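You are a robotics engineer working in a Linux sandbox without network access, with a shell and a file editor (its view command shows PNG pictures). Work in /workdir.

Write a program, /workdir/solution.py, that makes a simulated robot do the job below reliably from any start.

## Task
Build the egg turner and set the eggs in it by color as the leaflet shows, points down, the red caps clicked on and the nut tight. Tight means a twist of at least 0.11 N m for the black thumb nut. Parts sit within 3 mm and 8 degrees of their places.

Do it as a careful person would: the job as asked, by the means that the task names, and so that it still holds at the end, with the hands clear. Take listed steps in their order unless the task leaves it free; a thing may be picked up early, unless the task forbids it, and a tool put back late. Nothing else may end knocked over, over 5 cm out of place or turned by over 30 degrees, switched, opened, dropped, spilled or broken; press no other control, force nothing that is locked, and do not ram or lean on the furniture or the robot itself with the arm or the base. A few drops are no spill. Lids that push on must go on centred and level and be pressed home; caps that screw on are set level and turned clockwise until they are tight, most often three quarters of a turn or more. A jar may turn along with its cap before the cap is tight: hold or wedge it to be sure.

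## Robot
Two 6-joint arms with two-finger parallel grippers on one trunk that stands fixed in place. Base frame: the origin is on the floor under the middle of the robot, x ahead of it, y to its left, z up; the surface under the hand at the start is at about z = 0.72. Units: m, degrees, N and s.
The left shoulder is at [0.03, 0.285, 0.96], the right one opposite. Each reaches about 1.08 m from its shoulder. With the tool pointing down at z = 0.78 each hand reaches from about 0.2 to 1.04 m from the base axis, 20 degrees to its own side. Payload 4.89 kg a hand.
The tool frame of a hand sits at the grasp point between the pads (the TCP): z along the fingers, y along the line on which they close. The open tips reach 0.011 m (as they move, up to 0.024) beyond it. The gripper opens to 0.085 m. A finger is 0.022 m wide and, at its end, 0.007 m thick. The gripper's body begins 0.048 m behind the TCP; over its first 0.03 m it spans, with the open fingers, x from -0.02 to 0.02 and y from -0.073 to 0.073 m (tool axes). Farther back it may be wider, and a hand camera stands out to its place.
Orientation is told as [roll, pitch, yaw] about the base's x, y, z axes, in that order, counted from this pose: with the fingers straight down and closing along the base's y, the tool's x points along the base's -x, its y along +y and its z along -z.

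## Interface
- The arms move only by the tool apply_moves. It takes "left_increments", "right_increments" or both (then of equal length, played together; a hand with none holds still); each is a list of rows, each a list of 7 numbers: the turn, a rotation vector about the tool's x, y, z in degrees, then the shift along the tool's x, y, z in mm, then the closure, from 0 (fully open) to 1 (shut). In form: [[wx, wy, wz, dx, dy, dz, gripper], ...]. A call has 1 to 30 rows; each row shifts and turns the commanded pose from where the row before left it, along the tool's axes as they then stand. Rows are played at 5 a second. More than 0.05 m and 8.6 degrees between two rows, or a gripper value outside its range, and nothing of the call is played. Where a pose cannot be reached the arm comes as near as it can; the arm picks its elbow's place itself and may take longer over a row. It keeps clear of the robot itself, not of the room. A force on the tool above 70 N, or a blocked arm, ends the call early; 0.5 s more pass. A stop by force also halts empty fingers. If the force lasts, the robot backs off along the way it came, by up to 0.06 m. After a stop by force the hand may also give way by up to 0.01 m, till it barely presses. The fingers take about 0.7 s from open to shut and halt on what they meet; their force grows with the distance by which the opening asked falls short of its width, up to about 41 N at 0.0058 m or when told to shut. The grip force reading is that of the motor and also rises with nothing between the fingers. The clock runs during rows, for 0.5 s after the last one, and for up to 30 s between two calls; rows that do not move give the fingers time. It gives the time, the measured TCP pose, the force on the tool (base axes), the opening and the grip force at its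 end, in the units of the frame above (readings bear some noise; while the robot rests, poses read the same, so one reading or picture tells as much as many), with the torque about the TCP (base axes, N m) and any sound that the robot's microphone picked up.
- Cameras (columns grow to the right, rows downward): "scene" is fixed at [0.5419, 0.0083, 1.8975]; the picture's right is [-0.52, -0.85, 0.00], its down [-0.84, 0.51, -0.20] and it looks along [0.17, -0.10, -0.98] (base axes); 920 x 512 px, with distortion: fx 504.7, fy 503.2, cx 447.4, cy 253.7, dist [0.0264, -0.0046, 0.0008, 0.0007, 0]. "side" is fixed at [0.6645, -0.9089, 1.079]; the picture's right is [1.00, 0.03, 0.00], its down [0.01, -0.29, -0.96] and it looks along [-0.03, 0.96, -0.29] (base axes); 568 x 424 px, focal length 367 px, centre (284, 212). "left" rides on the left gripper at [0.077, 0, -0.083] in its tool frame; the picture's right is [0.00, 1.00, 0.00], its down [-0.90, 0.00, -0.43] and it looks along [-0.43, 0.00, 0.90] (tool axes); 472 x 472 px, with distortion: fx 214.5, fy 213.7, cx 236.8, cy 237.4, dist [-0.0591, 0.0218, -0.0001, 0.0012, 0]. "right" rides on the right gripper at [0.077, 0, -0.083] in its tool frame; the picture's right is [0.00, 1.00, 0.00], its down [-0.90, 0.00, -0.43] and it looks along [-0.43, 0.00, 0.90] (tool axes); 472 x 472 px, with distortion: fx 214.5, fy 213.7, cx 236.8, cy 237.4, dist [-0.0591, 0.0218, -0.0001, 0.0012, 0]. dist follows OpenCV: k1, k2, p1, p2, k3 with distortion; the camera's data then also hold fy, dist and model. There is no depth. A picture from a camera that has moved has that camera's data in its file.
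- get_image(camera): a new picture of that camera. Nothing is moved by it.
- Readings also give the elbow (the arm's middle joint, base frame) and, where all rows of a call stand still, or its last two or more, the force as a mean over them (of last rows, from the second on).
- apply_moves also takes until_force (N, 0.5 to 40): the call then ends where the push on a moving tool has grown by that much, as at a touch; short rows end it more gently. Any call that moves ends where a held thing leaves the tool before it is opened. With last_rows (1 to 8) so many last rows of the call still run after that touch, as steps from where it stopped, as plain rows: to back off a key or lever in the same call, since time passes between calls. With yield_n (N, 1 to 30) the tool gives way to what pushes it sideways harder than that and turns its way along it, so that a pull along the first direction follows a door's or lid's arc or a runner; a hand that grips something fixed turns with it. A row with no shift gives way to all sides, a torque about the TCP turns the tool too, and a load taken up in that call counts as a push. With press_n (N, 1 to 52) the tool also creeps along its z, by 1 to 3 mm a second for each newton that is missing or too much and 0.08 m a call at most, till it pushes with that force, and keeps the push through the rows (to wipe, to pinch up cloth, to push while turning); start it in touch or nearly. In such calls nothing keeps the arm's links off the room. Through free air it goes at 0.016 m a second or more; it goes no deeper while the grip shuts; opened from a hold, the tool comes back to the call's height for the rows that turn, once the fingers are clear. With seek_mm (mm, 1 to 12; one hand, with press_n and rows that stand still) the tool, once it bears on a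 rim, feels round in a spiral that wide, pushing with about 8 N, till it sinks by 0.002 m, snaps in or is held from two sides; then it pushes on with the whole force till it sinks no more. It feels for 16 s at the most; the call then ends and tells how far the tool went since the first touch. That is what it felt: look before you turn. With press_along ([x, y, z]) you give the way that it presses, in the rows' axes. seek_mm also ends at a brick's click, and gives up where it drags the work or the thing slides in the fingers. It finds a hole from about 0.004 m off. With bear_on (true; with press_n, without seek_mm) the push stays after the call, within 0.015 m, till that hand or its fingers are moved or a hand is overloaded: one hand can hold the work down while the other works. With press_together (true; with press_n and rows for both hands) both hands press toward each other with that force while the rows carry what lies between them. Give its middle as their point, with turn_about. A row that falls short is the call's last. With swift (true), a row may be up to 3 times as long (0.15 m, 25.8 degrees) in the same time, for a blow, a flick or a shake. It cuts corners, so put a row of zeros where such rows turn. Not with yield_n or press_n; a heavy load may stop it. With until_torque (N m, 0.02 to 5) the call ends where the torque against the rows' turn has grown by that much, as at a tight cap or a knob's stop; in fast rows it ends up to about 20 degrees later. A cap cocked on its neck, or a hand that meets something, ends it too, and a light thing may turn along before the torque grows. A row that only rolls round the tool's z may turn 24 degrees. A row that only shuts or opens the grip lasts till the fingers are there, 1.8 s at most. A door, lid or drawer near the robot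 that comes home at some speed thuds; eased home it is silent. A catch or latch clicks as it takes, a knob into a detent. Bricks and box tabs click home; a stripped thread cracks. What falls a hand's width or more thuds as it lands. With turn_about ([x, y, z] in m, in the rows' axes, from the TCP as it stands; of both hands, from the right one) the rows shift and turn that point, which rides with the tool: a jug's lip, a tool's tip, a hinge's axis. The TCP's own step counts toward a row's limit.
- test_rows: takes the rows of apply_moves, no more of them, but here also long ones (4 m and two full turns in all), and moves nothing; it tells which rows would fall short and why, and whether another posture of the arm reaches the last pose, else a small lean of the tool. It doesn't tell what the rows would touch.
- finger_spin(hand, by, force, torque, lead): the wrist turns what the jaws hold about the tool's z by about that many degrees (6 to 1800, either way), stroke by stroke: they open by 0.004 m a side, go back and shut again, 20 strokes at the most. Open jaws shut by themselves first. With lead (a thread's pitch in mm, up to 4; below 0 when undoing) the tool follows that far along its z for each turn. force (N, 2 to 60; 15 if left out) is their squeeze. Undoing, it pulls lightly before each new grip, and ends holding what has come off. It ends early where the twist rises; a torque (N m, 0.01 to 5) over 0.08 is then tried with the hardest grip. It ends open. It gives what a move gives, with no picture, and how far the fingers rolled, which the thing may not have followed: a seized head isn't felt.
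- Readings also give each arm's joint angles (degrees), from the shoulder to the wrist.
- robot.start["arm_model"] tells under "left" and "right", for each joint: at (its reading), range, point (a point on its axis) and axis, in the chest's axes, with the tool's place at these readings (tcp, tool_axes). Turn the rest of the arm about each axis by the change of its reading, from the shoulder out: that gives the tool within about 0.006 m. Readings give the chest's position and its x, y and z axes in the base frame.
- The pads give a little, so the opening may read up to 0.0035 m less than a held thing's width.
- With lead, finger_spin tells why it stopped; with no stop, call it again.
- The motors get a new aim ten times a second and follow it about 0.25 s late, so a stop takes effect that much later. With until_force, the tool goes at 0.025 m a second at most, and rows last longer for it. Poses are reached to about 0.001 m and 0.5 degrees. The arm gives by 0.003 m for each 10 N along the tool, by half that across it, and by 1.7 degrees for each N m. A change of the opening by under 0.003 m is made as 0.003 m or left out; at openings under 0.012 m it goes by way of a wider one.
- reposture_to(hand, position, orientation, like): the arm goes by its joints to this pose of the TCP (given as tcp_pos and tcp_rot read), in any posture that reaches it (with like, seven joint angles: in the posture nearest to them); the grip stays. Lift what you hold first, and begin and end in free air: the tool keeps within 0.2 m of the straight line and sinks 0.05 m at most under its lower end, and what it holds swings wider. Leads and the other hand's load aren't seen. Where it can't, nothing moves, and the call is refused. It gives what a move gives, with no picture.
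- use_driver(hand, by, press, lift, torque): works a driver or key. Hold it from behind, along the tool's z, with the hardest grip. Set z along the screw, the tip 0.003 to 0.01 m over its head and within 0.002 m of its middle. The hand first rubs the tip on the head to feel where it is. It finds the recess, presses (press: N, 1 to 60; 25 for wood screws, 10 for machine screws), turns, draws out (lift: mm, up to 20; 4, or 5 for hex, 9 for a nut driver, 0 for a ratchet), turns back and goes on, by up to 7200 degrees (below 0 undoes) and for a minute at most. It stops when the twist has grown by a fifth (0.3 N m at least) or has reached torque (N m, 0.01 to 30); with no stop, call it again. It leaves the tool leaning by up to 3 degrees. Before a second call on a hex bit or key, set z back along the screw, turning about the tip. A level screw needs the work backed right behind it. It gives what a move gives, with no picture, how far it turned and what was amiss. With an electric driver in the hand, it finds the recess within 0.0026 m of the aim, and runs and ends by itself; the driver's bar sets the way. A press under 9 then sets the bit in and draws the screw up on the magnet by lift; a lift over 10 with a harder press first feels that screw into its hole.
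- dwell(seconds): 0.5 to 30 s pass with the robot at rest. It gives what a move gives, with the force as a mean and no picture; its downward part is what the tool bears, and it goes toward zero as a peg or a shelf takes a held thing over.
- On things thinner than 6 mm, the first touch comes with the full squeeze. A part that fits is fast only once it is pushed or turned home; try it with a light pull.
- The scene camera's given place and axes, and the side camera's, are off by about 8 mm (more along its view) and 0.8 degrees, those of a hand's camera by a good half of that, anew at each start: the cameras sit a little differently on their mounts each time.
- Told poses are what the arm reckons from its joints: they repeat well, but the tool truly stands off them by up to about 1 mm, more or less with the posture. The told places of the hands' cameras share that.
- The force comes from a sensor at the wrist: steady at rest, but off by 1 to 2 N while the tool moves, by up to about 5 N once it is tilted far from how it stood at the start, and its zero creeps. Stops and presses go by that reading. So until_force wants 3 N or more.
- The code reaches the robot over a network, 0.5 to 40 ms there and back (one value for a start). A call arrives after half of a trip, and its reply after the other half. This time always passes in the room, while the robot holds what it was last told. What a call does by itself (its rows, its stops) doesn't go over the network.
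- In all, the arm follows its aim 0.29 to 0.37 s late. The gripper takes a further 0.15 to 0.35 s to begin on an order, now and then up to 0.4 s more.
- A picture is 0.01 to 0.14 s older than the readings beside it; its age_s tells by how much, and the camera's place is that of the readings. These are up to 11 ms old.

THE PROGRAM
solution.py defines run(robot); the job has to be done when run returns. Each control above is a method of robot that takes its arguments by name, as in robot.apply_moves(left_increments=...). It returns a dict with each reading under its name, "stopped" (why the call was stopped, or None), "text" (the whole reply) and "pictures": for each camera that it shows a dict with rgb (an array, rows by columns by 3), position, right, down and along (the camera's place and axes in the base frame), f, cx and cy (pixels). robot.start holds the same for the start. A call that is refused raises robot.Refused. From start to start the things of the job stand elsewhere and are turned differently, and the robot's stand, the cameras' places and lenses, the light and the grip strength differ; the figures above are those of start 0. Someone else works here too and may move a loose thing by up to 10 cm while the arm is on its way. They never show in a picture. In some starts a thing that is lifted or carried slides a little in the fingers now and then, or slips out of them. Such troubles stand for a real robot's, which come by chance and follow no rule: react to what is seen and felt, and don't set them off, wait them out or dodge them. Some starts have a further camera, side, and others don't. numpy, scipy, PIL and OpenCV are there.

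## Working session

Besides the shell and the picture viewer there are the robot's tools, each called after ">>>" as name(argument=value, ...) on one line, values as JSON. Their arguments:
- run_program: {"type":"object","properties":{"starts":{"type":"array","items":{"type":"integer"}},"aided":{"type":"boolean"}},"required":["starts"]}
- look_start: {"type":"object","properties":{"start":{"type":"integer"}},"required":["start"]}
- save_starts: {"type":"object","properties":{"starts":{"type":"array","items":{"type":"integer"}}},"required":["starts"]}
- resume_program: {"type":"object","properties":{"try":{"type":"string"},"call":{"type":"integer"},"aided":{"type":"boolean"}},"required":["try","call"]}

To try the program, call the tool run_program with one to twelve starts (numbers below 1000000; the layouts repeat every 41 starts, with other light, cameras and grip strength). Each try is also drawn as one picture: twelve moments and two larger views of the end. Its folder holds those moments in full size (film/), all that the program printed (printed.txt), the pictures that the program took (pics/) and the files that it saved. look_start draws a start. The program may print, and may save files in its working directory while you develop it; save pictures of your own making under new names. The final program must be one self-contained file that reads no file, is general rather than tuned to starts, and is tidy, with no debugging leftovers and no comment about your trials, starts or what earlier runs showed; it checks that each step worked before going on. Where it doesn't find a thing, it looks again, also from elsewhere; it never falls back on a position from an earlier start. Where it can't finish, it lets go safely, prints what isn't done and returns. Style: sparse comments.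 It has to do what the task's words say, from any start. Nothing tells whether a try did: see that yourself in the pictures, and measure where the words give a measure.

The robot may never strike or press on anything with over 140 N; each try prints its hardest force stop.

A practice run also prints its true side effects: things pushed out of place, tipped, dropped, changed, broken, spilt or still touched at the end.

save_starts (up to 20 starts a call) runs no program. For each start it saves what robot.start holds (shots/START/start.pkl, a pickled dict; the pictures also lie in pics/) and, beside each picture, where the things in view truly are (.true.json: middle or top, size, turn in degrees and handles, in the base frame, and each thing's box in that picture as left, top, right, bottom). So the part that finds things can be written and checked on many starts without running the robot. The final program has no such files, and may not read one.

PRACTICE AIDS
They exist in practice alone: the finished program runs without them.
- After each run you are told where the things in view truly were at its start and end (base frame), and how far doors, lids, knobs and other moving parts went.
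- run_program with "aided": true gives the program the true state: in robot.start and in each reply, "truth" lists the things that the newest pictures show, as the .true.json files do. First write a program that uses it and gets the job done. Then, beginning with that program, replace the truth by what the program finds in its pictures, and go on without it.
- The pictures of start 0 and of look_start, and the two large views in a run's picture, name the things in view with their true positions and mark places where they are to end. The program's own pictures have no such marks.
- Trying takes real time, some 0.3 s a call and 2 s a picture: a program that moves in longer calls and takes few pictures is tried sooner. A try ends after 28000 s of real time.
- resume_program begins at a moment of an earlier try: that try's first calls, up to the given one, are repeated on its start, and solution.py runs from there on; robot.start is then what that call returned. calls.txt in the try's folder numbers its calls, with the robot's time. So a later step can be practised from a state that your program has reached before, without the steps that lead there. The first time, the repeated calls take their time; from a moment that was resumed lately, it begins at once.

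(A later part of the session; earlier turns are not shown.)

```bash
cd /workdir; cat src/c_vision.py
```

```text
# ---------------------------------------------------------------- pictures

MOUNT = pose((77, 0, -83), Rotation.from_euler("xyz", [-25.5, 0, 90], degrees=True).as_matrix())

# Against the table's wood: log red/green, log blue/green, their spread, and the range of log brightness.
TINTS = {"wood": (0.02, -0.02, 0.14, -1.6, 0.8), "grey": (-0.33, 0.48, 0.15, -3.0, 2.0),
         "blue": (-0.68, 0.62, 0.14, -0.3, 2.0), "navy": (-0.9, 1.2, 0.2, -2.2, -0.3),
         "red": (0.9, 0.25, 0.22, -2.4, 0.0), "board": (0.25, 0.27, 0.15, -2.6, -1.1),
         "yellow": (-0.03, -0.75, 0.22, -1.2, 1.2)}


class Camera:
    """What is known of one hand's camera: how it truly sits on its mount and how it shows the wood."""

    def __init__(self):
        self.fix, self.wood = np.eye(4), np.array([0.4, -0.54])


class View:
    def __init__(self, picture, camera, opening):
        self.image = np.asarray(picture["rgb"]).astype(np.float32)
        self.size = np.array(self.image.shape[1::-1])
        axes = np.array([picture["right"], picture["down"], picture["along"]], float).T
        self.told = pose(1000 * np.array(picture["position"]), Rotation.from_matrix(axes).as_matrix())
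        self.f = np.array([picture["f"], picture.get("fy", picture["f"])], float)
        self.c = np.array([picture["cx"], picture["cy"]], float) - 0.5
        self.dist = np.array(picture.get("dist", np.zeros(5)), float)
        self.camera, self.opening = camera, opening
        self.tool = self.told @ inv(MOUNT)
        self.tints, self.maps, self.depths = self.against_wood(), {}, {}

    @property
    def at(self):
        return self.told @ self.camera.fix

    @property
    def eye(self):
        return self.at[:3, 3]

    def against_wood(self):
        logs = np.log(cv2.GaussianBlur(self.image, (0, 0), 0.7) + 4)
        tints = np.dstack([logs[..., 0] - logs[..., 1], logs[..., 2] - logs[..., 1], logs[..., 1]])
        some = tints[::3, ::3].reshape(-1, 3)
        wood = np.r_[self.camera.wood, np.percentile(some[:, 2], 90) - 0.9]
        for reach in (0.3, 0.2, 0.12):
            near = (norm(some[:, :2] - wood[:2]) < reach) & (some[:, 2] > 3.2)
            if near.mean() > 0.02:
                wood = np.median(some[near], 0)
        self.camera.wood = (self.camera.wood + wood[:2]) / 2
        return tints - wood.astype(np.float32)

    def colour(self, name):
        """For each pixel, how likely it shows that colour."""
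        if not self.maps:
            a, b, light = np.moveaxis(self.tints, 2, 0)
            costs = np.array([((a - ta) ** 2 + (b - tb) ** 2) / spread ** 2
                              + ((light - np.clip(light, low, high)) / 0.2) ** 2
                              for ta, tb, spread, low, high in TINTS.values()])
            odds = np.exp((costs.min(0) - costs) / 3)
            self.maps = dict(zip(TINTS, odds / odds.sum(0)))
            self.maps["white"] = self.maps["grey"] * np.clip((light + 0.8) / 0.7, 0, 1)
            self.maps["black"] = self.maps["grey"] * np.clip((0.4 - light) / 0.6, 0, 1)
            self.maps["table"] = self.maps["wood"] * (light > -0.8)
            warmth = cv2.GaussianBlur(a + 0.35 * b + 0.05 * light, (0, 0), 1.0)
            self.maps["brown"] = self.maps["wood"] * np.clip(warmth / 0.11, 0, 1)
        return self.maps[name]

    def pixels(self, P):
        """Pixels of points given in the camera's frame."""
        x, y = (P[:, :2] / np.maximum(P[:, 2:], 1e-3)).T
        k1, k2, p1, p2, k3 = self.dist
        r = np.minimum(x * x + y * y, 4.0)
        gain = 1 + r * (k1 + r * (k2 + r * k3))
        bent = np.stack([x * gain + 2 * p1 * x * y + p2 * (r + 2 * x * x),
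                         y * gain + 2 * p2 * x * y + p1 * (r + 2 * y * y)], 1)
        return bent * self.f + self.c

    def project(self, P):
        return self.pixels(apply(inv(self.at), np.atleast_2d(P)))

    def rays(self, uv):
        K = np.array([[self.f[0], 0, self.c[0]], [0, self.f[1], self.c[1]], [0, 0, 1]])
        q = cv2.undistortPoints(np.asarray(uv, float).reshape(-1, 1, 2), K, self.dist)[:, 0]
        return unit(np.c_[q, np.ones(len(q))]) @ self.at[:3, :3].T

    def inside(self, uv, margin=4):
        return ((uv > margin) & (uv < self.size - 1 - margin)).all(-1)

    def cover(self, things, grow=1):
        """A half-size picture of the distance to the nearest of the gripper and the things."""
        width, height = self.size // 2
        depth = np.full((height, width), 1e4, np.float32)
        for shape, at in [(gripper_shape(round(self.opening)), self.tool)] + [(t.shape, t.at) for t in things]:
            key = (id(shape), np.round(inv(self.at) @ at, 4).tobytes())
            if key not in self.depths:
                self.depths = dict(list(self.depths.items())[-40:])
                self.depths[key] = self.depth_of(shape, at, width, height)
            depth = np.minimum(depth, self.depths[key])
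        return cv2.erode(depth, np.ones((2 * grow + 1,) * 2, np.uint8))

    def depth_of(self, shape, at, width, height):
        depth = np.full((height, width), 1e4, np.float32)
        for solid, back in zip(shape.solids, shape.backs):
            P = apply(inv(self.at) @ at @ solid.at, solid.corners())
            if P[:, 2].max() < 1:
                continue
            uv = self.pixels(P) / 2
            lo = np.clip(uv.min(0) - 4, 0, (width, height)).astype(int) if P[:, 2].min() > 1 else (0, 0)
            hi = np.clip(uv.max(0) + 5, 0, (width, height)).astype(int) if P[:, 2].min() > 1 else (width, height)
            window = depth[lo[1]:hi[1], lo[0]:hi[0]]
            if window.size:
                local = back @ inv(at)
                D = self.rays(2 * np.dstack(np.meshgrid(range(lo[0], hi[0]), range(lo[1], hi[1]))))
                t = solid.hit(apply(local, self.eye), D @ local[:3, :3].T)[0]
                np.minimum(window, t.reshape(window.shape), out=window, casting="unsafe")
        return depth

    def shows(self, P, cover):
        """Which points of the room are in the picture and not hidden, and their pixels."""
        local = apply(inv(self.at), P)
        uv = self.pixels(local)
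        free = sample(cover, uv / 2, cv2.INTER_NEAREST) > norm(local) - 2.5
        return free & self.inside(uv) & (local[:, 2] > 20), uv


def sample(image, uv, how=cv2.INTER_LINEAR):
    uv = np.asarray(uv, np.float32)
    grid = uv.reshape(-1, 2)
    grid = np.vstack([grid, np.zeros((256 - len(grid) % 256, 2), np.float32)]).reshape(-1, 256, 2)
    out = cv2.remap(image, grid, None, how, borderMode=cv2.BORDER_REPLICATE)
    return out.reshape(-1, *image.shape[2:])[:uv.size // 2].reshape(*uv.shape[:-1], *image.shape[2:])


class Edges:
    """A thing's edges in one view, each paired with the picture's edge nearest across it."""

    def __init__(self, view, thing, cover, reach):
        self.view, back = view, inv(view.at)
        reach = round(2 * reach) / 2
        P, M, outer = thing.shape.edges(apply(inv(thing.at), view.eye))
        self.count = outer.sum()
        keep = (outer | (reach < 3)) & view.shows(apply(thing.at, P), cover)[0]
        self.points, self.outer = P[keep], outer[keep]
        self.tinted = self.outer & (self.points[:, 2] < thing.kind.steel)
        P, M = apply(back @ thing.at, self.points), M[keep] @ (back @ thing.at)[:3, :3].T
        uv = view.pixels(P)
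        along = unit(view.pixels(P + 0.2 * unit(np.cross(M, P))) - uv)
        n = np.stack([-along[:, 1], along[:, 0]], 1)
        n *= np.sign(((view.pixels(P + 0.2 * M) - uv) * n).sum(1))[:, None]
        t = np.arange(-reach - 2, reach + 2.01, 0.5)
        grid = uv[:, None] + t[:, None] * n[:, None]
        profile = sum(sample(view.image, grid + s * along[:, None]) for s in (-0.8, 0, 0.8)) / 3
        slope = 2 * norm(ndimage.gaussian_filter1d(profile, 1.2, axis=1, order=1, mode="nearest"))
        slope *= 120 / (profile.mean((1, 2))[:, None] + 40)
        own = sample(view.colour(thing.kind.colour), grid)
        step = own[:, :-8] - own[:, 8:]
        peak = (slope[:, 4:-4] >= slope[:, 3:-5]) & (slope[:, 4:-4] > slope[:, 5:-3])
        score = np.sqrt(slope[:, 4:-4]) * peak * np.exp(-0.5 * (t[4:-4] / reach) ** 2)
        score *= np.where(self.tinted[:, None], np.clip(step, 0.1, 1), 1)
        rows, k = np.arange(len(P)), score.argmax(1)
        a, b, c = (slope[rows, k + j] for j in (3, 4, 5))
        self.offset = t[k + 4] + 0.25 * np.clip((a - c) / np.minimum(a - 2 * b + c, -1e-6), -1, 1)
        self.found, self.normal = uv + self.offset[:, None] * n, n
        self.strength, self.step = b * (score[rows, k] > 0), step[rows, k]
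        self.weight = np.clip(self.strength / 8 - 0.2, 0, 1) * np.where(self.tinted, np.clip(2 * self.step, 0.3, 1), 0.5)
        self.weight *= np.minimum(1, thing.shape.step * view.f[0] / norm(P) / 1.5)
        self.scale = np.full(len(P), max(0.35, reach / 4))

    def terms(self, at):
        """Misses in pixels, and their rates for shifts and turns of the thing (room axes) and of the camera."""
        view = self.view
        W = apply(at, self.points)
        P = apply(inv(view.at), W)
        uv = view.pixels(P)
        g = np.stack([((view.pixels(P + 0.01 * e) - uv) * self.normal).sum(1) * 100 for e in (X, Y, Z)], 1)
        G = g @ view.at[:3, :3].T
        return (((uv - self.found) * self.normal).sum(1), np.hstack([G, np.radians(np.cross(W - at[:3, 3], G))]),
                -np.hstack([g, np.radians(np.cross(P, g))]))


def robust_step(J, miss, weight, prior, gone, scale):
    step = np.zeros(len(gone))
    for _ in range(6):
        w = weight / (1 + ((miss + J @ step) / scale) ** 2)
        H = (J.T * w) @ J + prior
        step = -np.linalg.solve(H, (J.T * w) @ miss + prior @ gone)
    return step, H


def moved(T, by):
    return pose(T[:3, 3] + by[:3], turn(by[3:]) @ T[:3, :3])


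def stiffness(give, axes=np.eye(3)):
    both = np.kron(np.eye(2), axes)
    return both @ np.diag(1 / np.asarray(give, float) ** 2) @ both.T


FLAT = stiffness((30, 30, 0.3, 0.02, 0.02, 30))
LOOSE = stiffness((30, 30, 30, 40, 40, 40))


def reach_in(view, thing, doubt):
    return float(np.clip(doubt * view.f[0] / norm(thing.middle - view.eye), 1.5, 14))


def doubts(doubt):
    return [*np.geomspace(doubt, 1.0, int(np.log(doubt) / 0.45) + 2), 0.8]


class Fit:
    """Moves a copy of the thing, about doubt off, till its edges lie on those in the pictures."""

    def __init__(self, thing, views, prior, doubt, others=(), covers=None):
        self.thing, gone = Thing(thing.kind, thing.at), np.zeros(6)
        covers = covers or [v.cover([t for t in others if t is not thing]) for v in views]
        for off in doubts(doubt):
            self.edges = [Edges(v, self.thing, c, reach_in(v, thing, off)) for v, c in zip(views, covers)]
            miss, J, _ = joined(e.terms(self.at) for e in self.edges)
            weight, scale = joined((e.weight, e.scale) for e in self.edges)
            step, H = robust_step(J, miss, weight, prior, gone, scale)
            self.thing.at, gone = moved(self.at, step), gone + step
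        miss += J @ step
        tinted, contrast, strength = joined((e.tinted, e.step, e.strength) for e in self.edges)
        good = np.exp(-0.5 * (miss / 0.7) ** 2) * np.clip(strength / 3 - 0.5, 0, 1)
        self.seen = sum(e.outer.sum() / max(e.count, 1) for e in self.edges)
        self.sharp = good[tinted].sum() / (tinted.sum() + 3)
        self.score = (good * np.clip(contrast / 0.35, 0, 1))[tinted].sum() / (tinted.sum() + 3)
        self.cost = weight @ np.log1p((miss / 0.35) ** 2) / max(weight.sum(), 1e-6)
        self.doubt = np.sqrt(np.diag(np.linalg.inv(H)))

    @property
    def at(self):
        return self.thing.at


def calibrate(camera, views, frame, others=()):
    """Finds how the camera sits, from the frame and the open pads in views at several rolls. Gives the frame's fit."""
    frame, gone = Thing(frame.kind, frame.at), np.zeros(12)
    prior = np.diag(1 / np.array([30, 30, 0.3, 0.01, 0.01, 30, 6, 6, 6, 0.6, 0.6, 0.6]) ** 2)
    gone[2:5] = frame.at[2, 3] - TABLE, *swing(Z, frame.at[:3, 2])[:2]
    gone[6:] = *camera.fix[:3, 3], *turn_of(camera.fix[:3, :3])
    for off in (14, 12, 9, 6, 4, 2.5, 1.5, 1, 1):
        terms = []
        for view in views:
            cover = view.cover(others, 2 + 2 * (off > 6))
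            edges = Edges(view, frame, cover, reach_in(view, frame, off))
            terms.append((*edges.terms(frame.at), edges.weight, edges.scale))
            if off < 3:
                pads = Edges(view, Thing(PADS, view.tool), np.full_like(cover, 1e4), 1.5 * off)
                miss, J, K = pads.terms(view.tool)
                terms.append((miss, 0 * J, K, 0.4 * pads.weight * pads.outer * (pads.points[:, 2] > -8), pads.scale))
        miss, J, K, weight, scale = joined(terms)
        step = robust_step(np.hstack([J, K]), miss, weight, prior, gone, scale)[0]
        frame.at, camera.fix, gone = moved(frame.at, step[:6]), camera.fix @ twist(step[6:]), gone + step
    return Fit(frame, views, FLAT, 1.5, others)


class Sweep:
    """The views laid onto level planes over a patch of the table, in which to look for a kind of thing."""

    def __init__(self, views, things, lo, hi, cell=3.0):
        self.views, self.lo, self.cell = views, np.asarray(lo, float), cell
        self.xy = np.dstack(np.meshgrid(*(np.arange(a, b, cell) for a, b in zip(lo, hi)), indexing="ij"))
        self.covers, self.planes = [v.cover(things, 2) for v in views], {}

    def layer(self, colour, z):
        """The mean and the least of that colour over the views, less a half; zero where nothing is seen."""
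        shape = self.xy.shape[:2]
        if z not in self.planes:
            P = np.c_[self.xy.reshape(-1, 2), np.full(np.prod(shape), TABLE + z)]
            self.planes[z] = [(seen.reshape(shape) * (300 / norm(P - v.eye).reshape(shape)).astype(np.float32) ** 2,
                               uv.reshape(*shape, 2).astype(np.float32))
                              for v, cover in zip(self.views, self.covers) for seen, uv in [v.shows(P, cover)]]
        weights = np.array([w for w, _ in self.planes[z]])
        values = np.array([cv2.remap(v.colour(colour), uv, None, cv2.INTER_LINEAR) - 0.5
                           for v, (_, uv) in zip(self.views, self.planes[z])])
        total = weights.sum(0)
        least = np.where(weights > 0, values, 0.5).min(0) * (total > 0)
        return ((weights * values).sum(0) / (total + 1e-6)).astype(np.float32), least.astype(np.float32)

    def table(self, near):
        """Corners of the wood that is seen in one piece around that point."""
        wood = ndimage.binary_opening(self.layer("table", 0)[0] > 0.1, iterations=int(12 / self.cell) + 1)
        labels, count = ndimage.label(wood)
        around = np.bincount(labels[norm(self.xy - near[:2]) < 300], minlength=count + 1)
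        around[0] = 0
        points = self.xy[np.isin(labels, np.flatnonzero(around * self.cell ** 2 > 3000))]
        return cv2.convexHull(points.astype(np.float32))[:, 0] if len(points) else np.zeros((0, 2), np.float32)

    def within(self, corners):
        mask = np.zeros(self.xy.shape[:2], np.uint8)
        cv2.fillConvexPoly(mask, np.round((corners - self.lo)[:, ::-1] / self.cell).astype(np.int32), 1)
        return mask > 0

    def stencil(self, kind, at, z, rim):
        n = int((kind.shape.radius + norm(apply(at, kind.shape.centre)[:2]) + rim) / self.cell) + 2
        xy = np.dstack(np.meshgrid(*[np.arange(-n, n + 1) * self.cell] * 2, indexing="ij")).reshape(-1, 2)
        P = apply(inv(at), np.c_[xy, np.full(len(xy), z)])
        d = kind.shape.distance(P).reshape(2 * n + 1, -1)
        inner = (d < 0.1) & (P[:, 2] < kind.steel).reshape(d.shape)
        gap = cv2.distanceTransform((d >= 0.1).astype(np.uint8), cv2.DIST_L2, 3) * self.cell
        return inner.astype(np.float32), ((gap > 0) & (gap <= rim)).astype(np.float32)

    def search(self, kind, rests, heights, count, where=None, rim=9.0):
        """The likeliest poses, best first, each with its match from -1 to 1."""
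        layers = [self.layer(kind.colour, z) for z in heights]
        best, poses, which = np.full(self.xy.shape[:2], -2, np.float32), [], np.zeros(self.xy.shape[:2], int)
        for rest in rests:
            stencils = [self.stencil(kind, rest, z, rim) for z in heights]
            inner, outer = (sum(s[k].sum() for s in stencils) for k in (0, 1))
            period = kind.period if rest[2, 2] > 0.9 else 360 if kind is CRADLE or kind is BAR else 180
            span = (-40, 41) if kind is LEAFLET else (0, period or 1)
            for yaw in np.arange(*span, np.clip(600 / kind.shape.radius, 4, 30)):
                score = 0
                for (mean, least), (a, b) in zip(layers, stencils):
                    if a.any():
                        spin = cv2.getRotationMatrix2D((len(a) // 2,) * 2, float(yaw), 1)
                        a, b = (cv2.warpAffine(k, spin, k.shape) for k in (a / inner, b / outer))
                        score = score + cv2.filter2D(mean, -1, a, borderType=cv2.BORDER_CONSTANT) \
                            - cv2.filter2D(least, -1, b, borderType=cv2.BORDER_CONSTANT)
                which[score > best], best = len(poses), np.maximum(best, score)
                poses.append(flat(0, 0, TABLE, yaw) @ rest)
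        if where is not None:
            best[~where] = -2
        apart = 2 * int(min(kind.shape.radius, 30) * 0.8 / self.cell) + 1
        peaks = np.argwhere((best == ndimage.maximum_filter(best, apart)) & (best > 0.1))
        peaks = sorted(map(tuple, peaks), key=lambda p: -best[p])[:count]
        return [(Thing(kind, shifted(poses[which[p]], (*self.xy[p], 0))), float(best[p])) for p in peaks]
```

```bash
cd /workdir; cat src/d_arm.py src/e_scene.py
```

```text
# ---------------------------------------------------------------- arms

DOWN = np.diag([-1.0, 1.0, -1.0])
UPPER_ARM, FOREARM, WRIST_OFFSET, WRIST_LINK, HAND = 425.0, 392.0, 134.0, 100.0, 242.0


def hand_pose(p, yaw=0.0, pitch=0.0):
    """Pitch leans the hand about its closing axis; above zero the camera's side goes down."""
    return pose(p, turn(Z * yaw) @ turn(Y * -pitch) @ DOWN)


class Arm:
    """Every move is counted from the measured pose, so asking for a pose again takes out what was missed."""

    def __init__(self, robot, side):
        self.robot, self.side = robot, side
        self.sign = 1 if side == "left" else -1
        base = robot.start["arm_model"][side]["point"][0]
        self.shoulder = 1000 * (np.array(base) + robot.start["chest position"])
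        self.camera, self.bias, self.closure = Camera(), np.zeros(6), 0.0
        self.held, self.hold = None, None
        self.read(robot.start)

    def read(self, reply):
        R = Rotation.from_euler("xyz", reply[self.side + "_tcp_rot"], degrees=True).as_matrix() @ DOWN
        self.reply, self.reading = reply, pose(1000 * np.array(reply[self.side + "_tcp_pos"]), R)
        self.opening = 1000 * reply[self.side + "_opening"]
        self.force = np.array(reply[self.side + "_ft_force"], float)
        if self.held:
            self.held.at = self.now @ self.hold

    @property
    def now(self):
        return moved(self.reading, self.bias)

    def look(self):
        """Takes a picture; its camera's place also trims the readings of the tool's pose."""
        view = View(self.robot.get_image(camera=self.side)["pictures"][self.side], self.camera, self.opening)
        self.bias = np.r_[view.tool[:3, 3] - self.reading[:3, 3], turn_of(view.tool[:3, :3] @ self.reading[:3, :3].T)]
        self.read(self.reply)
        return view

    def solve(self, T):
        """Inverse kinematics: the reach left over, the wrist's roll, the arm's azimuth and its joints' places."""
        z = T[:3, 2]
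        wrist = T[:3, 3] - HAND * z - self.shoulder
        azimuth = np.arctan2(wrist[1], wrist[0]) + self.sign * np.arcsin(WRIST_OFFSET / max(norm(wrist[:2]), 150))
        out, across = np.array([[np.cos(azimuth), np.sin(azimuth), 0], [-np.sin(azimuth), np.cos(azimuth), 0]])
        link = unit(np.cross(z, across))
        end = wrist - WRIST_LINK * link
        span = np.hypot(end @ out, end[2])
        roll = -np.degrees(np.arctan2(link @ T[:3, 1], -link @ T[:3, 0]))
        slack = min(UPPER_ARM + FOREARM - span, span - 220, 300 * (0.85 - abs(z @ across)))
        lift = np.arctan2(end[2], end @ out) + np.arccos(
            np.clip((span ** 2 + UPPER_ARM ** 2 - FOREARM ** 2) / (2 * span * UPPER_ARM), -1, 1))
        elbow = UPPER_ARM * (np.cos(lift) * out + np.sin(lift) * Z)
        joints = self.shoulder + np.array([wrist, end, end + self.sign * WRIST_OFFSET * across, elbow])
        return slack, roll, np.degrees(azimuth), joints

    def reaches(self, T, slack=2.0):
        left, roll = self.solve(T)[:2]
        return left >= slack and abs(roll) <= 171

    def within_reach(self, T, slack=3.0):
        for _ in range(4):
            left = self.solve(T)[0]
            if left >= slack - 0.3 or norm(T[:2, 3] - self.shoulder[:2]) < 600:
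                break
            T = shifted(T, unit((self.shoulder - T[:3, 3]) * (1, 1, 0)) * (slack - left))
        return T

    def coordinates(self, T):
        """Place, lean and yaw of a pose, the yaw counted the way the wrist can turn."""
        lean = swing(-Z, T[:3, 2])
        yaw = yaw_of(turn(-lean) @ T[:3, :3] @ DOWN)
        _, roll, azimuth, _ = self.solve(T)
        return np.r_[T[:3, 3], lean[:2], azimuth + roll + wrap(yaw - azimuth - roll)]

    def between(self, A, B, step=45.0, spin=8.0):
        a, b = self.coordinates(A), self.coordinates(B)
        count = int(np.ceil(max(norm((b - a)[:3]) / step, (norm((b - a)[3:5]) + abs((b - a)[5])) / spin, 1e-6)))
        along = [a + (b - a) * k / count for k in range(1, count)]
        return [self.within_reach(pose(c[:3], turn([c[3], c[4], 0]) @ turn(Z * c[5]) @ DOWN), 0.5)
                for c in along] + [B]

    def rows(self, poses):
        out, last = [], self.now
        for T in poses:
            step = inv(last) @ T
            w = turn_of(step[:3, :3])
            pure_roll = norm(w[:2]) < 1e-6 and norm(step[:3, 3]) < 1e-6
            parts = int(np.ceil(max(norm(step[:3, 3]) / 49.5, norm(w) / (23.5 if pure_roll else 8.5), 1e-6)))
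            for k in range(parts):
                shift = turn(w * k / parts).T @ step[:3, 3] / parts
                out.append([*np.round(np.r_[w / parts, shift], 5).tolist(), self.closure])
            last = T
        return out

    def play(self, poses, partner=None, **options):
        """Moves through the poses; partner is the other arm with its poses. Gives why it stopped, if it did."""
        plans = {arm: arm.rows(path) for arm, path in [(self, poses)] + ([partner] if partner else [])}
        count = max(map(len, plans.values()))
        for start in range(0, count, 30):
            batch = {arm.side + "_increments": (rows + [[0] * 6 + [arm.closure]] * count)[start:min(count, start + 30)]
                     for arm, rows in plans.items()}
            reply = self.robot.apply_moves(**batch, **options)
            for arm in plans:
                arm.read(reply)
            if reply["stopped"]:
                break
        return reply["stopped"]

    def go(self, T, step=45.0, **options):
        return self.play(self.between(self.now, T, step), **options)

    def settle(self, T, within=0.25):
        for _ in range(3):
            if norm((self.now - T)[:2, 3]) < within and norm(turn_of(self.now[:3, :3] @ T[:3, :3].T)) < 0.2:
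                break
            self.play([T])

    def rise(self, height):
        return self.play([self.within_reach(shifted(self.now, Z * h), 1.0)
                          for h in np.linspace(0, height, int(height / 30) + 2)[1:]])

    def shape_jaws(self, opening):
        self.closure = float(np.clip(1 - opening / OPEN, 0, 1))

    def jaws(self, opening):
        self.shape_jaws(opening)
        self.play([self.now])


# ---------------------------------------------------------------- what is on the table

# Per kind: how many there are, the heights at which it is looked for, and the least score of a true match.
LOOKS = {BOARD: (1, (6, 20), 0.3), CRADLE: (3, (6, 40), 0.26), BAR: (1, (6,), 0.4), MOTOR: (1, (20, 40), 0.35),
         CAP: (3, (10,), 0.42), **{kind: (2, (20, 40), 0.45) for kind in EGGS}, NUT: (1, (10,), 0.45)}
LEAST = {FRAME: 0.3, **{kind: look[2] for kind, look in LOOKS.items()}}
HALF_TURN = flat(0, 0, 0, 180)
UPSIDE_DOWN = pose(R=turn(X * 180))


def pin_shows(at, views, covers):
    """How clearly a steel pin stands at the +x end of a cradle in that pose."""
    P = apply(at, [(LINK_X, 0, z) for z in np.linspace(50, PIN_TOP - 1, 8)])
    total = count = 0
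    for view, cover in zip(views, covers):
        seen, uv = view.shows(P, cover)
        across = np.cross(at[:3, 2], unit(P[0] - view.eye))
        across = unit(across + 0.1 * at[:3, 1] * np.sign(across @ at[:3, 1])) * 6.5
        own, left, right = (sample(view.tints, view.project(P + s * across)) * (1, 1, 0.4) for s in (0, 1, -1))
        steel = 1 - np.maximum(sample(view.colour("yellow"), uv), sample(view.colour("wood"), uv) * 0.7)
        weight = seen / norm(P - view.eye) ** 2
        total, count = total + weight @ (steel * np.minimum(norm(own - left), norm(own - right))), count + weight.sum()
    return total / count if count else None


def pin_first(at, views, covers):
    """Turns a cradle's pose round if its pin shows at the other end."""
    here, there = (pin_shows(T, views, covers) for T in (at, at @ HALF_TURN))
    return at @ HALF_TURN if (0.15 if there is None else there) > (0.15 if here is None else here) else at


def best_fit(thing, views, prior, doubt, covers):
    """Fits a thing; if that turns out poor, also from starts around its pose."""
    fit = Fit(thing, views, prior, doubt, covers=covers)
    give = 1 / np.sqrt(np.linalg.eigvalsh(prior[:3, :3]))
    if fit.score < 0.6 and give[0] > 2:
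        loose = np.linalg.eigh(prior[:3, :3])[1].T[give > 2][:2]
        for way in np.vstack([loose, -loose]):
            other = Fit(Thing(thing.kind, shifted(thing.at, way * doubt)), views, prior, doubt, covers=covers)
            fit = other if other.score > fit.score + 0.03 else fit
    return fit


def fit_egg(seed, views, doubt, covers):
    """Tries an egg as it was seeded and, unless that fits well upright, lying every way and both ways round."""
    first = Fit(seed, views, LOOSE, doubt + 4, covers=covers)
    if first.score < 0.12 or (first.score > 0.65 and first.thing.lean < 12):
        return first
    starts = [pose(first.at[:3, 3], turn(Z * yaw) @ turn(Y * 80)) for yaw in (0, 60, 120)]
    fits = [first] + [Fit(Thing(seed.kind, at), views, LOOSE, 7, covers=covers) for at in starts]
    at = max(fits, key=lambda f: f.score).at
    fits = [Fit(Thing(seed.kind, T), views, LOOSE, 2.5, covers=covers) for T in (at, at @ UPSIDE_DOWN)]
    return min(fits, key=lambda f: f.cost + 0.1 * (f.thing.lean > 150))


class Scene:
    def __init__(self):
        self.things, self.table = [], np.zeros((0, 2), np.float32)
        self.frame = self.leaflet = None

    def of(self, kind):
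        return [t for t in self.things if t.kind is kind]

    def besides(self, *things):
        return [t for t in self.things if not t.lost and not any(t is other for other in things)]

    def covers(self, views, *things):
        return [view.cover(self.besides(*things)) for view in views]

    def on_table(self, p, margin=0.0):
        return cv2.pointPolygonTest(self.table, (float(p[0]), float(p[1])), True) >= margin

    def find_frame(self, views):
        sweep = Sweep(views, [], (300, -600), (1300, 900), 8.0)
        seeds = [Thing(FRAME, t.at @ flip) for t, _ in sweep.search(FRAME, FRAME.rests, (3, 20, 40), 3, rim=24)
                 for flip in (np.eye(4), HALF_TURN)]
        best = max((Fit(seed, views, FLAT, 16) for seed in seeds), key=lambda f: f.score, default=None)
        if best and best.score > 0.42:
            self.frame = best.thing
            self.things.append(self.frame)
        return self.frame

    def find_table(self, views):
        sweep = Sweep(views, self.besides(), (200, -900), (1400, 1100), 6.0)
        corners = np.vstack([self.table, sweep.table(self.frame.middle), self.frame.middle[:2]]).astype(np.float32)
        self.table = cv2.convexHull(corners)[:, 0]
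        if not self.leaflet:
            seeds = sweep.search(LEAFLET, LEAFLET.rests, (6,), 5, sweep.within(self.table), rim=18)
            best = max((Fit(t, views, FLAT, 25, self.things) for t, _ in seeds), key=lambda f: f.score, default=None)
            if best and best.score > 0.3:
                self.leaflet = best.thing
                self.things.append(self.leaflet)

    def match(self, seed, views, doubt, covers):
        """The best fit near a seed, in the views that show it from nearest."""
        order = sorted(range(len(views)), key=lambda k: norm(views[k].eye - seed.middle)
                       + 1000 * (views[k].shows(apply(seed.at, seed.shape.points[::9]), covers[k])[0].mean() < 0.4))
        views, covers = ([each[k] for k in order[:4]] for each in (views, covers))
        if seed.kind in EGGS:
            return fit_egg(seed, views, doubt, covers)
        fit = best_fit(seed, views, FLAT, doubt, covers)
        if seed.kind is CRADLE:
            fit.thing.at = pin_first(fit.at, views, covers)
        return fit

    def missing(self):
        return [kind for kind, (count, _, _) in LOOKS.items() if len([t for t in self.of(kind) if not t.lost]) < count]

    def gather(self, views, around=None, reach=160.0):
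        """Looks for whatever is missing, all over the table or around one place."""
        lo, hi = self.table.min(0) - 20, self.table.max(0) + 20
        if around is not None:
            lo, hi = around[:2] - reach - 100, around[:2] + reach + 100
        sweep = Sweep(views, self.besides(), lo, hi)
        where = sweep.within(self.table)
        for kind in self.missing():
            count, heights, least = LOOKS[kind]
            for rests in filter(None, (kind.rests[:1], [] if kind in EGGS else kind.rests[1:])):
                known = self.besides()
                wanted = count - sum(t.kind is kind for t in known)
                if not wanted:
                    break
                covers = self.covers(views)
                seeds = [(self.supported(t), value) for t, value in sweep.search(kind, rests, heights, wanted + 4, where)]
                fits = [(self.match(t, views, 6, covers), value) for t, value in seeds if value > 0.25 and not self.taken(t)]
                for fit, _ in sorted(fits, key=lambda pair: -pair[0].score * pair[1]):
                    if wanted and fit.score >= least and fit.seen > 0.5 and not self.taken(fit.thing):
                        self.add(fit.thing)
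                        wanted -= 1

    def supported(self, seed):
        """Lifts an egg that is seeded over a cup into that cup."""
        for board in self.of(BOARD) if seed.kind in EGGS else ():
            for cup in apply(board.at, [(*xy, EGG_IN_CUP) for xy in CUPS]):
                if norm((cup - seed.middle)[:2]) < 20:
                    return Thing(seed.kind, pose(cup))
        return seed

    def taken(self, thing):
        """Whether a thing can't be there: off the table, in it, or where a known thing is."""
        points, size = apply(thing.at, thing.shape.points[::5]), (thing.shape.hi - thing.shape.lo).min()
        if not self.on_table(thing.middle) or points[:, 2].min() < TABLE - 5:
            return True
        return any(norm(t.middle - thing.middle) < t.shape.radius + thing.shape.radius
                   and (t.distance(thing.middle[None])[0] < min(13, 0.3 * size) or (t.distance(points) < -1).mean() > 0.08)
                   for t in self.besides())

    def add(self, thing):
        lost = [t for t in self.of(thing.kind) if t.lost]
        if lost:
            old = min(lost, key=lambda t: norm(t.middle - thing.middle))
            old.at, old.lost, old.base = thing.at, False, None
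        else:
            self.things.append(thing)

    def refit(self, thing, views, prior, doubt):
        """Trims the pose of a thing, and of all that sits in it, to close views. False if it doesn't show there."""
        riders = [t for t in self.things if t.base is thing]
        covers = self.covers(views, thing)
        fit = best_fit(thing, views, prior, doubt, covers)
        if fit.score < LEAST[thing.kind] or fit.seen < 0.15:
            return False
        thing.at = pin_first(fit.at, views, covers) if thing.kind is CRADLE else fit.at
        if thing.base:
            thing.seat = inv(thing.base.at) @ thing.at
        for rider in riders:
            rider.at = thing.at @ rider.seat
        return True
```

```bash
cd /workdir; cat src/f_plan.py
```

```text
# ---------------------------------------------------------------- planning

BULK = Shape([Box((-17, 17), (-17, 17), (-34, 4), MOUNT), Box((-64, -36), (-16, 16), (-122, -84)),
              Tube(42, (-140, -120)), Tube(48, (-200, -170))], step=8.0).points


@functools.lru_cache(None)
def hand_points(opening):
    """Points on the pads' edges and on the rest of the hand."""
    h, d = opening / 2, finger_drop(opening)
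    pads = Shape([Box((-11, 11), (s * h, s * (h + 7.5)), (d - 26.5, d + 11)) for s in (1, -1)], step=4.0).points
    corners = np.array(list(itertools.product((-11, 11), (-h - 7.5, -h, h, h + 7.5), (d + 11,))))
    rest = gripper_shape(opening).points
    return np.vstack([pads, corners]), np.vstack([rest[rest[:, 2] < d - 5.9][::2], BULK])


def gap_to(P, things, most):
    """The least distance from the points to the things, if under most."""
    lo, hi = P.min(0), P.max(0)
    for thing in things:
        middle = thing.middle
        if norm(middle - np.clip(middle, lo, hi)) < thing.shape.radius + most:
            local = apply(inv(thing.at), P)
            near = ((local > thing.shape.lo - most) & (local < thing.shape.hi + most)).all(1)
            if near.any():
                most = min(most, thing.shape.distance(local[near]).min())
    return most


def hand_gap(arm, T, opening, things, most=12.0, load=None):
    """How near the hand, its wrist and its load come to the things and the table."""
    pads, rest = (apply(T, P) for P in hand_points(round(opening)))
    joints = arm.solve(T)[3][:3]
    gap = min(most, rest[:, 2].min() - TABLE, pads[:, 2].min() - TABLE + most, joints[:, 2].min() - TABLE - 70)
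    gap = gap_to(joints, things, gap + 70) - 70
    return gap_to(np.vstack([pads, rest] + ([] if load is None else [apply(T, load)])), things, gap)


def raised(T, by):
    return shifted(T, Z * by)


def load_of(thing, hold):
    points = thing.shape.points
    return apply(hold, points[::max(1, len(points) // 250)])


class Pinch:
    """A way to take a thing: the middle of the grip and the closing direction (None: any across its axis) in the
    thing's axes, its width, how far the tips should pass the middle, and the height on it that they stay above."""

    def __init__(self, middle, across, width, bite, floor, cost=0.0):
        self.middle, self.across, self.width = np.array(middle, float), across, width
        self.bite, self.floor, self.cost = bite, floor, cost


PINCHES = {CRADLE: [Pinch((0, 0, 4), Y, 14, 3, 1.2)],
           BAR: [Pinch((0, 0, 15), Y, 6, 7, 8.5)] + [Pinch((x, 0, 4), Y, 14, 3, 1.2, cost=6) for x in (-66, 66)],
           MOTOR: [Pinch((0, 0, 40), Y, 30, 14, 22), Pinch((0, 0, 40), X, 40, 14, 22)],
           CAP: [Pinch((0, 0, 8), None, 16, 5, 2.5)], NUT: [Pinch((0, 0, 7), None, 26, 5, 2.2)],
           **{kind: [Pinch((0, 0, 0), None, 43, 9, -28)] for kind in EGGS}}


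def closing_directions(thing, pinch):
    R = thing.at[:3, :3]
    if pinch.across is not None:
        ways = [R @ pinch.across]
    elif thing.lean < 20 or thing.lean > 160:
        ways = [unit(np.cross(turn(Z * yaw) @ X, R[:, 2])) for yaw in range(0, 180, 15)]
    else:
        level = unit(np.cross(Z, R[:, 2]))
        ways = [turn(R[:, 2] * roll) @ level for roll in ((0, 15, -15, 30, -30) if thing.shape.round else (0,))]
    return [s * way for way in ways if abs(way[2]) < 0.52 for s in (1, -1)]


def grasps(thing):
    """Tool poses in which the jaws can close on the thing, each with its pinch and a cost."""
    pitches = (0, 4, -4, 8, -8, 13, -13, 19, -19, 26, -26) if thing.lean < 20 else range(-60, 43, 6)
    for pinch in PINCHES[thing.kind]:
        middle, tip = apply(thing.at, pinch.middle), finger_drop(pinch.width) + 11
        corners = np.array(list(itertools.product((-11, 11), (-pinch.width / 2 - 7.5, pinch.width / 2 + 7.5), (tip,))))
        for y, pitch in itertools.product(closing_directions(thing, pinch), pitches):
            z = turn(y * -pitch) @ unit(y * y[2] - Z)
            R = np.array([np.cross(y, z), y, z]).T
            back = tip - pinch.bite
            for up, floor in ((Z, TABLE + 1.2), (thing.at[:3, 2], thing.at[:3, 2] @ thing.at[:3, 3] + pinch.floor)):
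                if z @ up < -0.2:
                    back = max(back, (floor - ((middle + corners @ R.T) @ up).min()) / -(z @ up))
            if back < tip + (-5 if thing.shape.round else 4.5):
                yield pose(middle - back * z, R), pinch, pinch.cost + angle(z, -Z) / 6


class Goal:
    """Where a thing is to go: seats to choose from, on a base or in the room, and the height of the first touch."""

    def __init__(self, base, seats, entry, steepest=70.0):
        self.base, self.seats, self.entry, self.steepest = base, seats, entry, steepest

    def pose(self, index):
        return self.base.at @ self.seats[index] if self.base else self.seats[index]


class Plan:
    def __init__(self, cost, arm, thing, pinch, grasp, opening):
        self.cost, self.arm, self.thing, self.pinch, self.grasp, self.opening = cost, arm, thing, pinch, grasp, opening


def reach_cost(arm, T, lift=30.0):
    """None if the arm can't come down on T from above, else a cost that grows near the end of its reach."""
    (slack, roll, _, _), above = arm.solve(T), arm.solve(raised(T, lift))[0]
    if min(slack, above) < 1.5 or abs(roll) > 168:
        return None
    return max(0.0, 14 - min(slack, above)) / 3 + max(0.0, abs(roll) - 100) / 50


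def column_gap(arm, T, opening, things, most, height):
    gap = most
    for h in np.arange(0, height, 12.0):
        gap = hand_gap(arm, raised(T, h), opening, things, gap)
        if gap < 0:
            break
    return gap


def best_place(arm, thing, hold, goal, width, things, roll=0.0, limit=np.inf):
    """The cheapest of the goal's poses for a thing held in that way: its cost, its index and the opening to let go."""
    options, best = [], (limit, None, None)
    for index in range(len(goal.seats)):
        T = goal.pose(index) @ inv(hold)
        lean = angle(T[:3, 2], -Z)
        cost = reach_cost(arm, T, goal.entry + 5) if lean <= goal.steepest and abs(T[2, 1]) < 0.52 else None
        if cost is not None:
            options.append((cost + lean / 6 + abs(arm.solve(T)[1] - roll) / 70, index, T))
    for cost, index, T in sorted(options, key=lambda option: option[0]):
        if cost >= best[0]:
            break
        for extra, spare in ((0.0, 12), (1.0, 7)):
            gap = column_gap(arm, T, width + spare, things, 4.0, 50)
            if gap > 0.8 and cost + extra + (4 - gap) < best[0]:
                best = cost + extra + (4 - gap), index, width + spare
            if gap > 3:
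                break
    return best


def best_plan(arms, candidates, goal, scene, limit=60.0):
    """The cheapest way for one of the arms to bring one of the things to the goal. Arms maps each to a cost."""
    options, best = [], None
    for thing in candidates:
        for (T, pinch, cost), arm in itertools.product(grasps(thing), arms):
            reach = reach_cost(arm, T)
            if reach is not None:
                roll = arm.solve(T)[1]
                cost += reach + arms[arm] + abs(roll - arm.solve(arm.now)[1]) / 70 + norm(T[:3, 3] - arm.now[:3, 3]) / 400
                lean = abs(angle(T[:3, 2], -thing.at[:3, 2]) - angle(goal.seats[0][:3, 2], Z))
                if lean <= goal.steepest + 1:
                    options.append((cost + lean / 6, cost, arm, thing, pinch, T, roll))
    hopeless = set()
    for least, cost, arm, thing, pinch, T, roll in sorted(options, key=lambda option: option[0]):
        hold = inv(T) @ thing.at
        key = (arm, pinch, *np.round(hold[:3, 2 if thing.kind.period == 0 else slice(3)] * 40).ravel())
        if least >= limit:
            break
        if key in hopeless:
            continue
        others = scene.besides(thing)
        for extra, spare in ((0.0, 16), (1.5, 9)):
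            gap = column_gap(arm, T, pinch.width + spare, others, 7.0, 85)
            total = cost + extra + 0.8 * (7 - gap)
            if gap > 1.2 and hand_gap(arm, T, pinch.width + spare, [thing], 2.0) > 1.0 and total + least - cost < limit:
                place, index, _ = best_place(arm, thing, hold, goal, pinch.width, others, roll, limit - total)
                if index is not None:
                    best, limit = Plan(total + place, arm, thing, pinch, T, pinch.width + spare), total + place
                elif best is None:
                    hopeless.add(key)
            if gap > 6:
                break
    return best


def free_cups(scene, egg):
    for board in scene.of(BOARD):
        for xy in CUPS:
            p = np.array([*xy, EGG_IN_CUP])
            if gap_to(apply(board.at, [p]), scene.besides(egg, board), 25.0) >= 25:
                yield board, p


@functools.lru_cache(None)
def leaning_in_cup(lean):
    """The pose of an egg that leans so in a cup, from that of an upright one: as low as the rim lets it."""
    rim, R = circle((0, 0, 24 - EGG_IN_CUP), 18, 2.0)[0], turn(Y * lean)
    poses = (pose((x, 0, z), R) for z in np.arange(0, 8, 0.25) for x in sorted(np.arange(-6, 6.1, 0.25), key=abs))
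    return next(T for T in poses if EGG_SHAPE.distance(apply(inv(T), rim)).min() > -0.05)


def free_spots(scene, thing, effort, yaw):
    """Goals on clear patches of the table, turned no more than a right angle from that yaw."""
    points, others = thing.shape.points[::max(1, len(thing.shape.points) // 150)], scene.besides(thing)
    grid = [np.array([x, y, TABLE]) for x in range(400, 1000, 35) for y in range(-600, 800, 35)]
    for p in sorted((p for p in grid if scene.on_table(p, 60)), key=effort):
        if gap_to(np.array([p + 10 * Z]), others, 45.0) >= 45:
            seats = [flat(*p, yaw + a) for a in sorted(range(-90, 91, 15), key=abs)]
            seats = [T for T in seats if gap_to(apply(T, points), others, 20.0) >= 20
                     and all(scene.on_table(q, 25) for q in apply(T, [thing.shape.lo, thing.shape.hi]))]
            if seats:
                yield Goal(None, seats + [T @ HALF_TURN for T in seats if thing.kind is not CRADLE], 5)


def route(arm, goal, things):
    """Poses from where the hand is to the goal: up, across as low as is clear of the things, and down."""
    start = arm.now
    opening = max(arm.opening, OPEN * (1 - arm.closure))
    load = load_of(arm.held, arm.hold) if arm.held else None
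    ends = min(hand_gap(arm, T, opening, things, 18.0, load) for T in (start, goal))
    best = (-np.inf, None)
    for rise, pull in sorted(itertools.product(range(0, 300, 25), (0, 90, 180)), key=lambda o: o[0] + o[1]):
        z = max(start[2, 3], goal[2, 3]) + rise
        first = start if rise == 0 and start[2, 3] > z - 40 else arm.within_reach(raised(start, z - start[2, 3]))
        last = goal if rise == 0 and goal[2, 3] > z - 150 else arm.within_reach(raised(goal, z - goal[2, 3]))
        fine, path = [], []
        for step, out in ((14.0, fine), (45.0, path)):
            across = arm.between(first, last, step, step / 5.5)
            bow = pull * np.sin(np.pi * np.arange(1, len(across) + 1) / len(across))
            out += [shifted(T, -X * b) for T, b in zip(across, bow)]
        gap = 18.0
        for T in fine + (arm.between(last, goal, 14.0) if last is not goal else []):
            gap = hand_gap(arm, T, opening, things, gap, load)
            if gap <= best[0]:
                break
        if gap > best[0]:
            up = arm.between(start, first) + [first] if first is not start else []
            down = [last] + arm.between(last, goal) if last is not goal else []
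            best = gap, up + path + down
            if gap > min(16.0, ends - 0.5) and (gap > 8 or rise >= 50):
                break
    return best[1]
```

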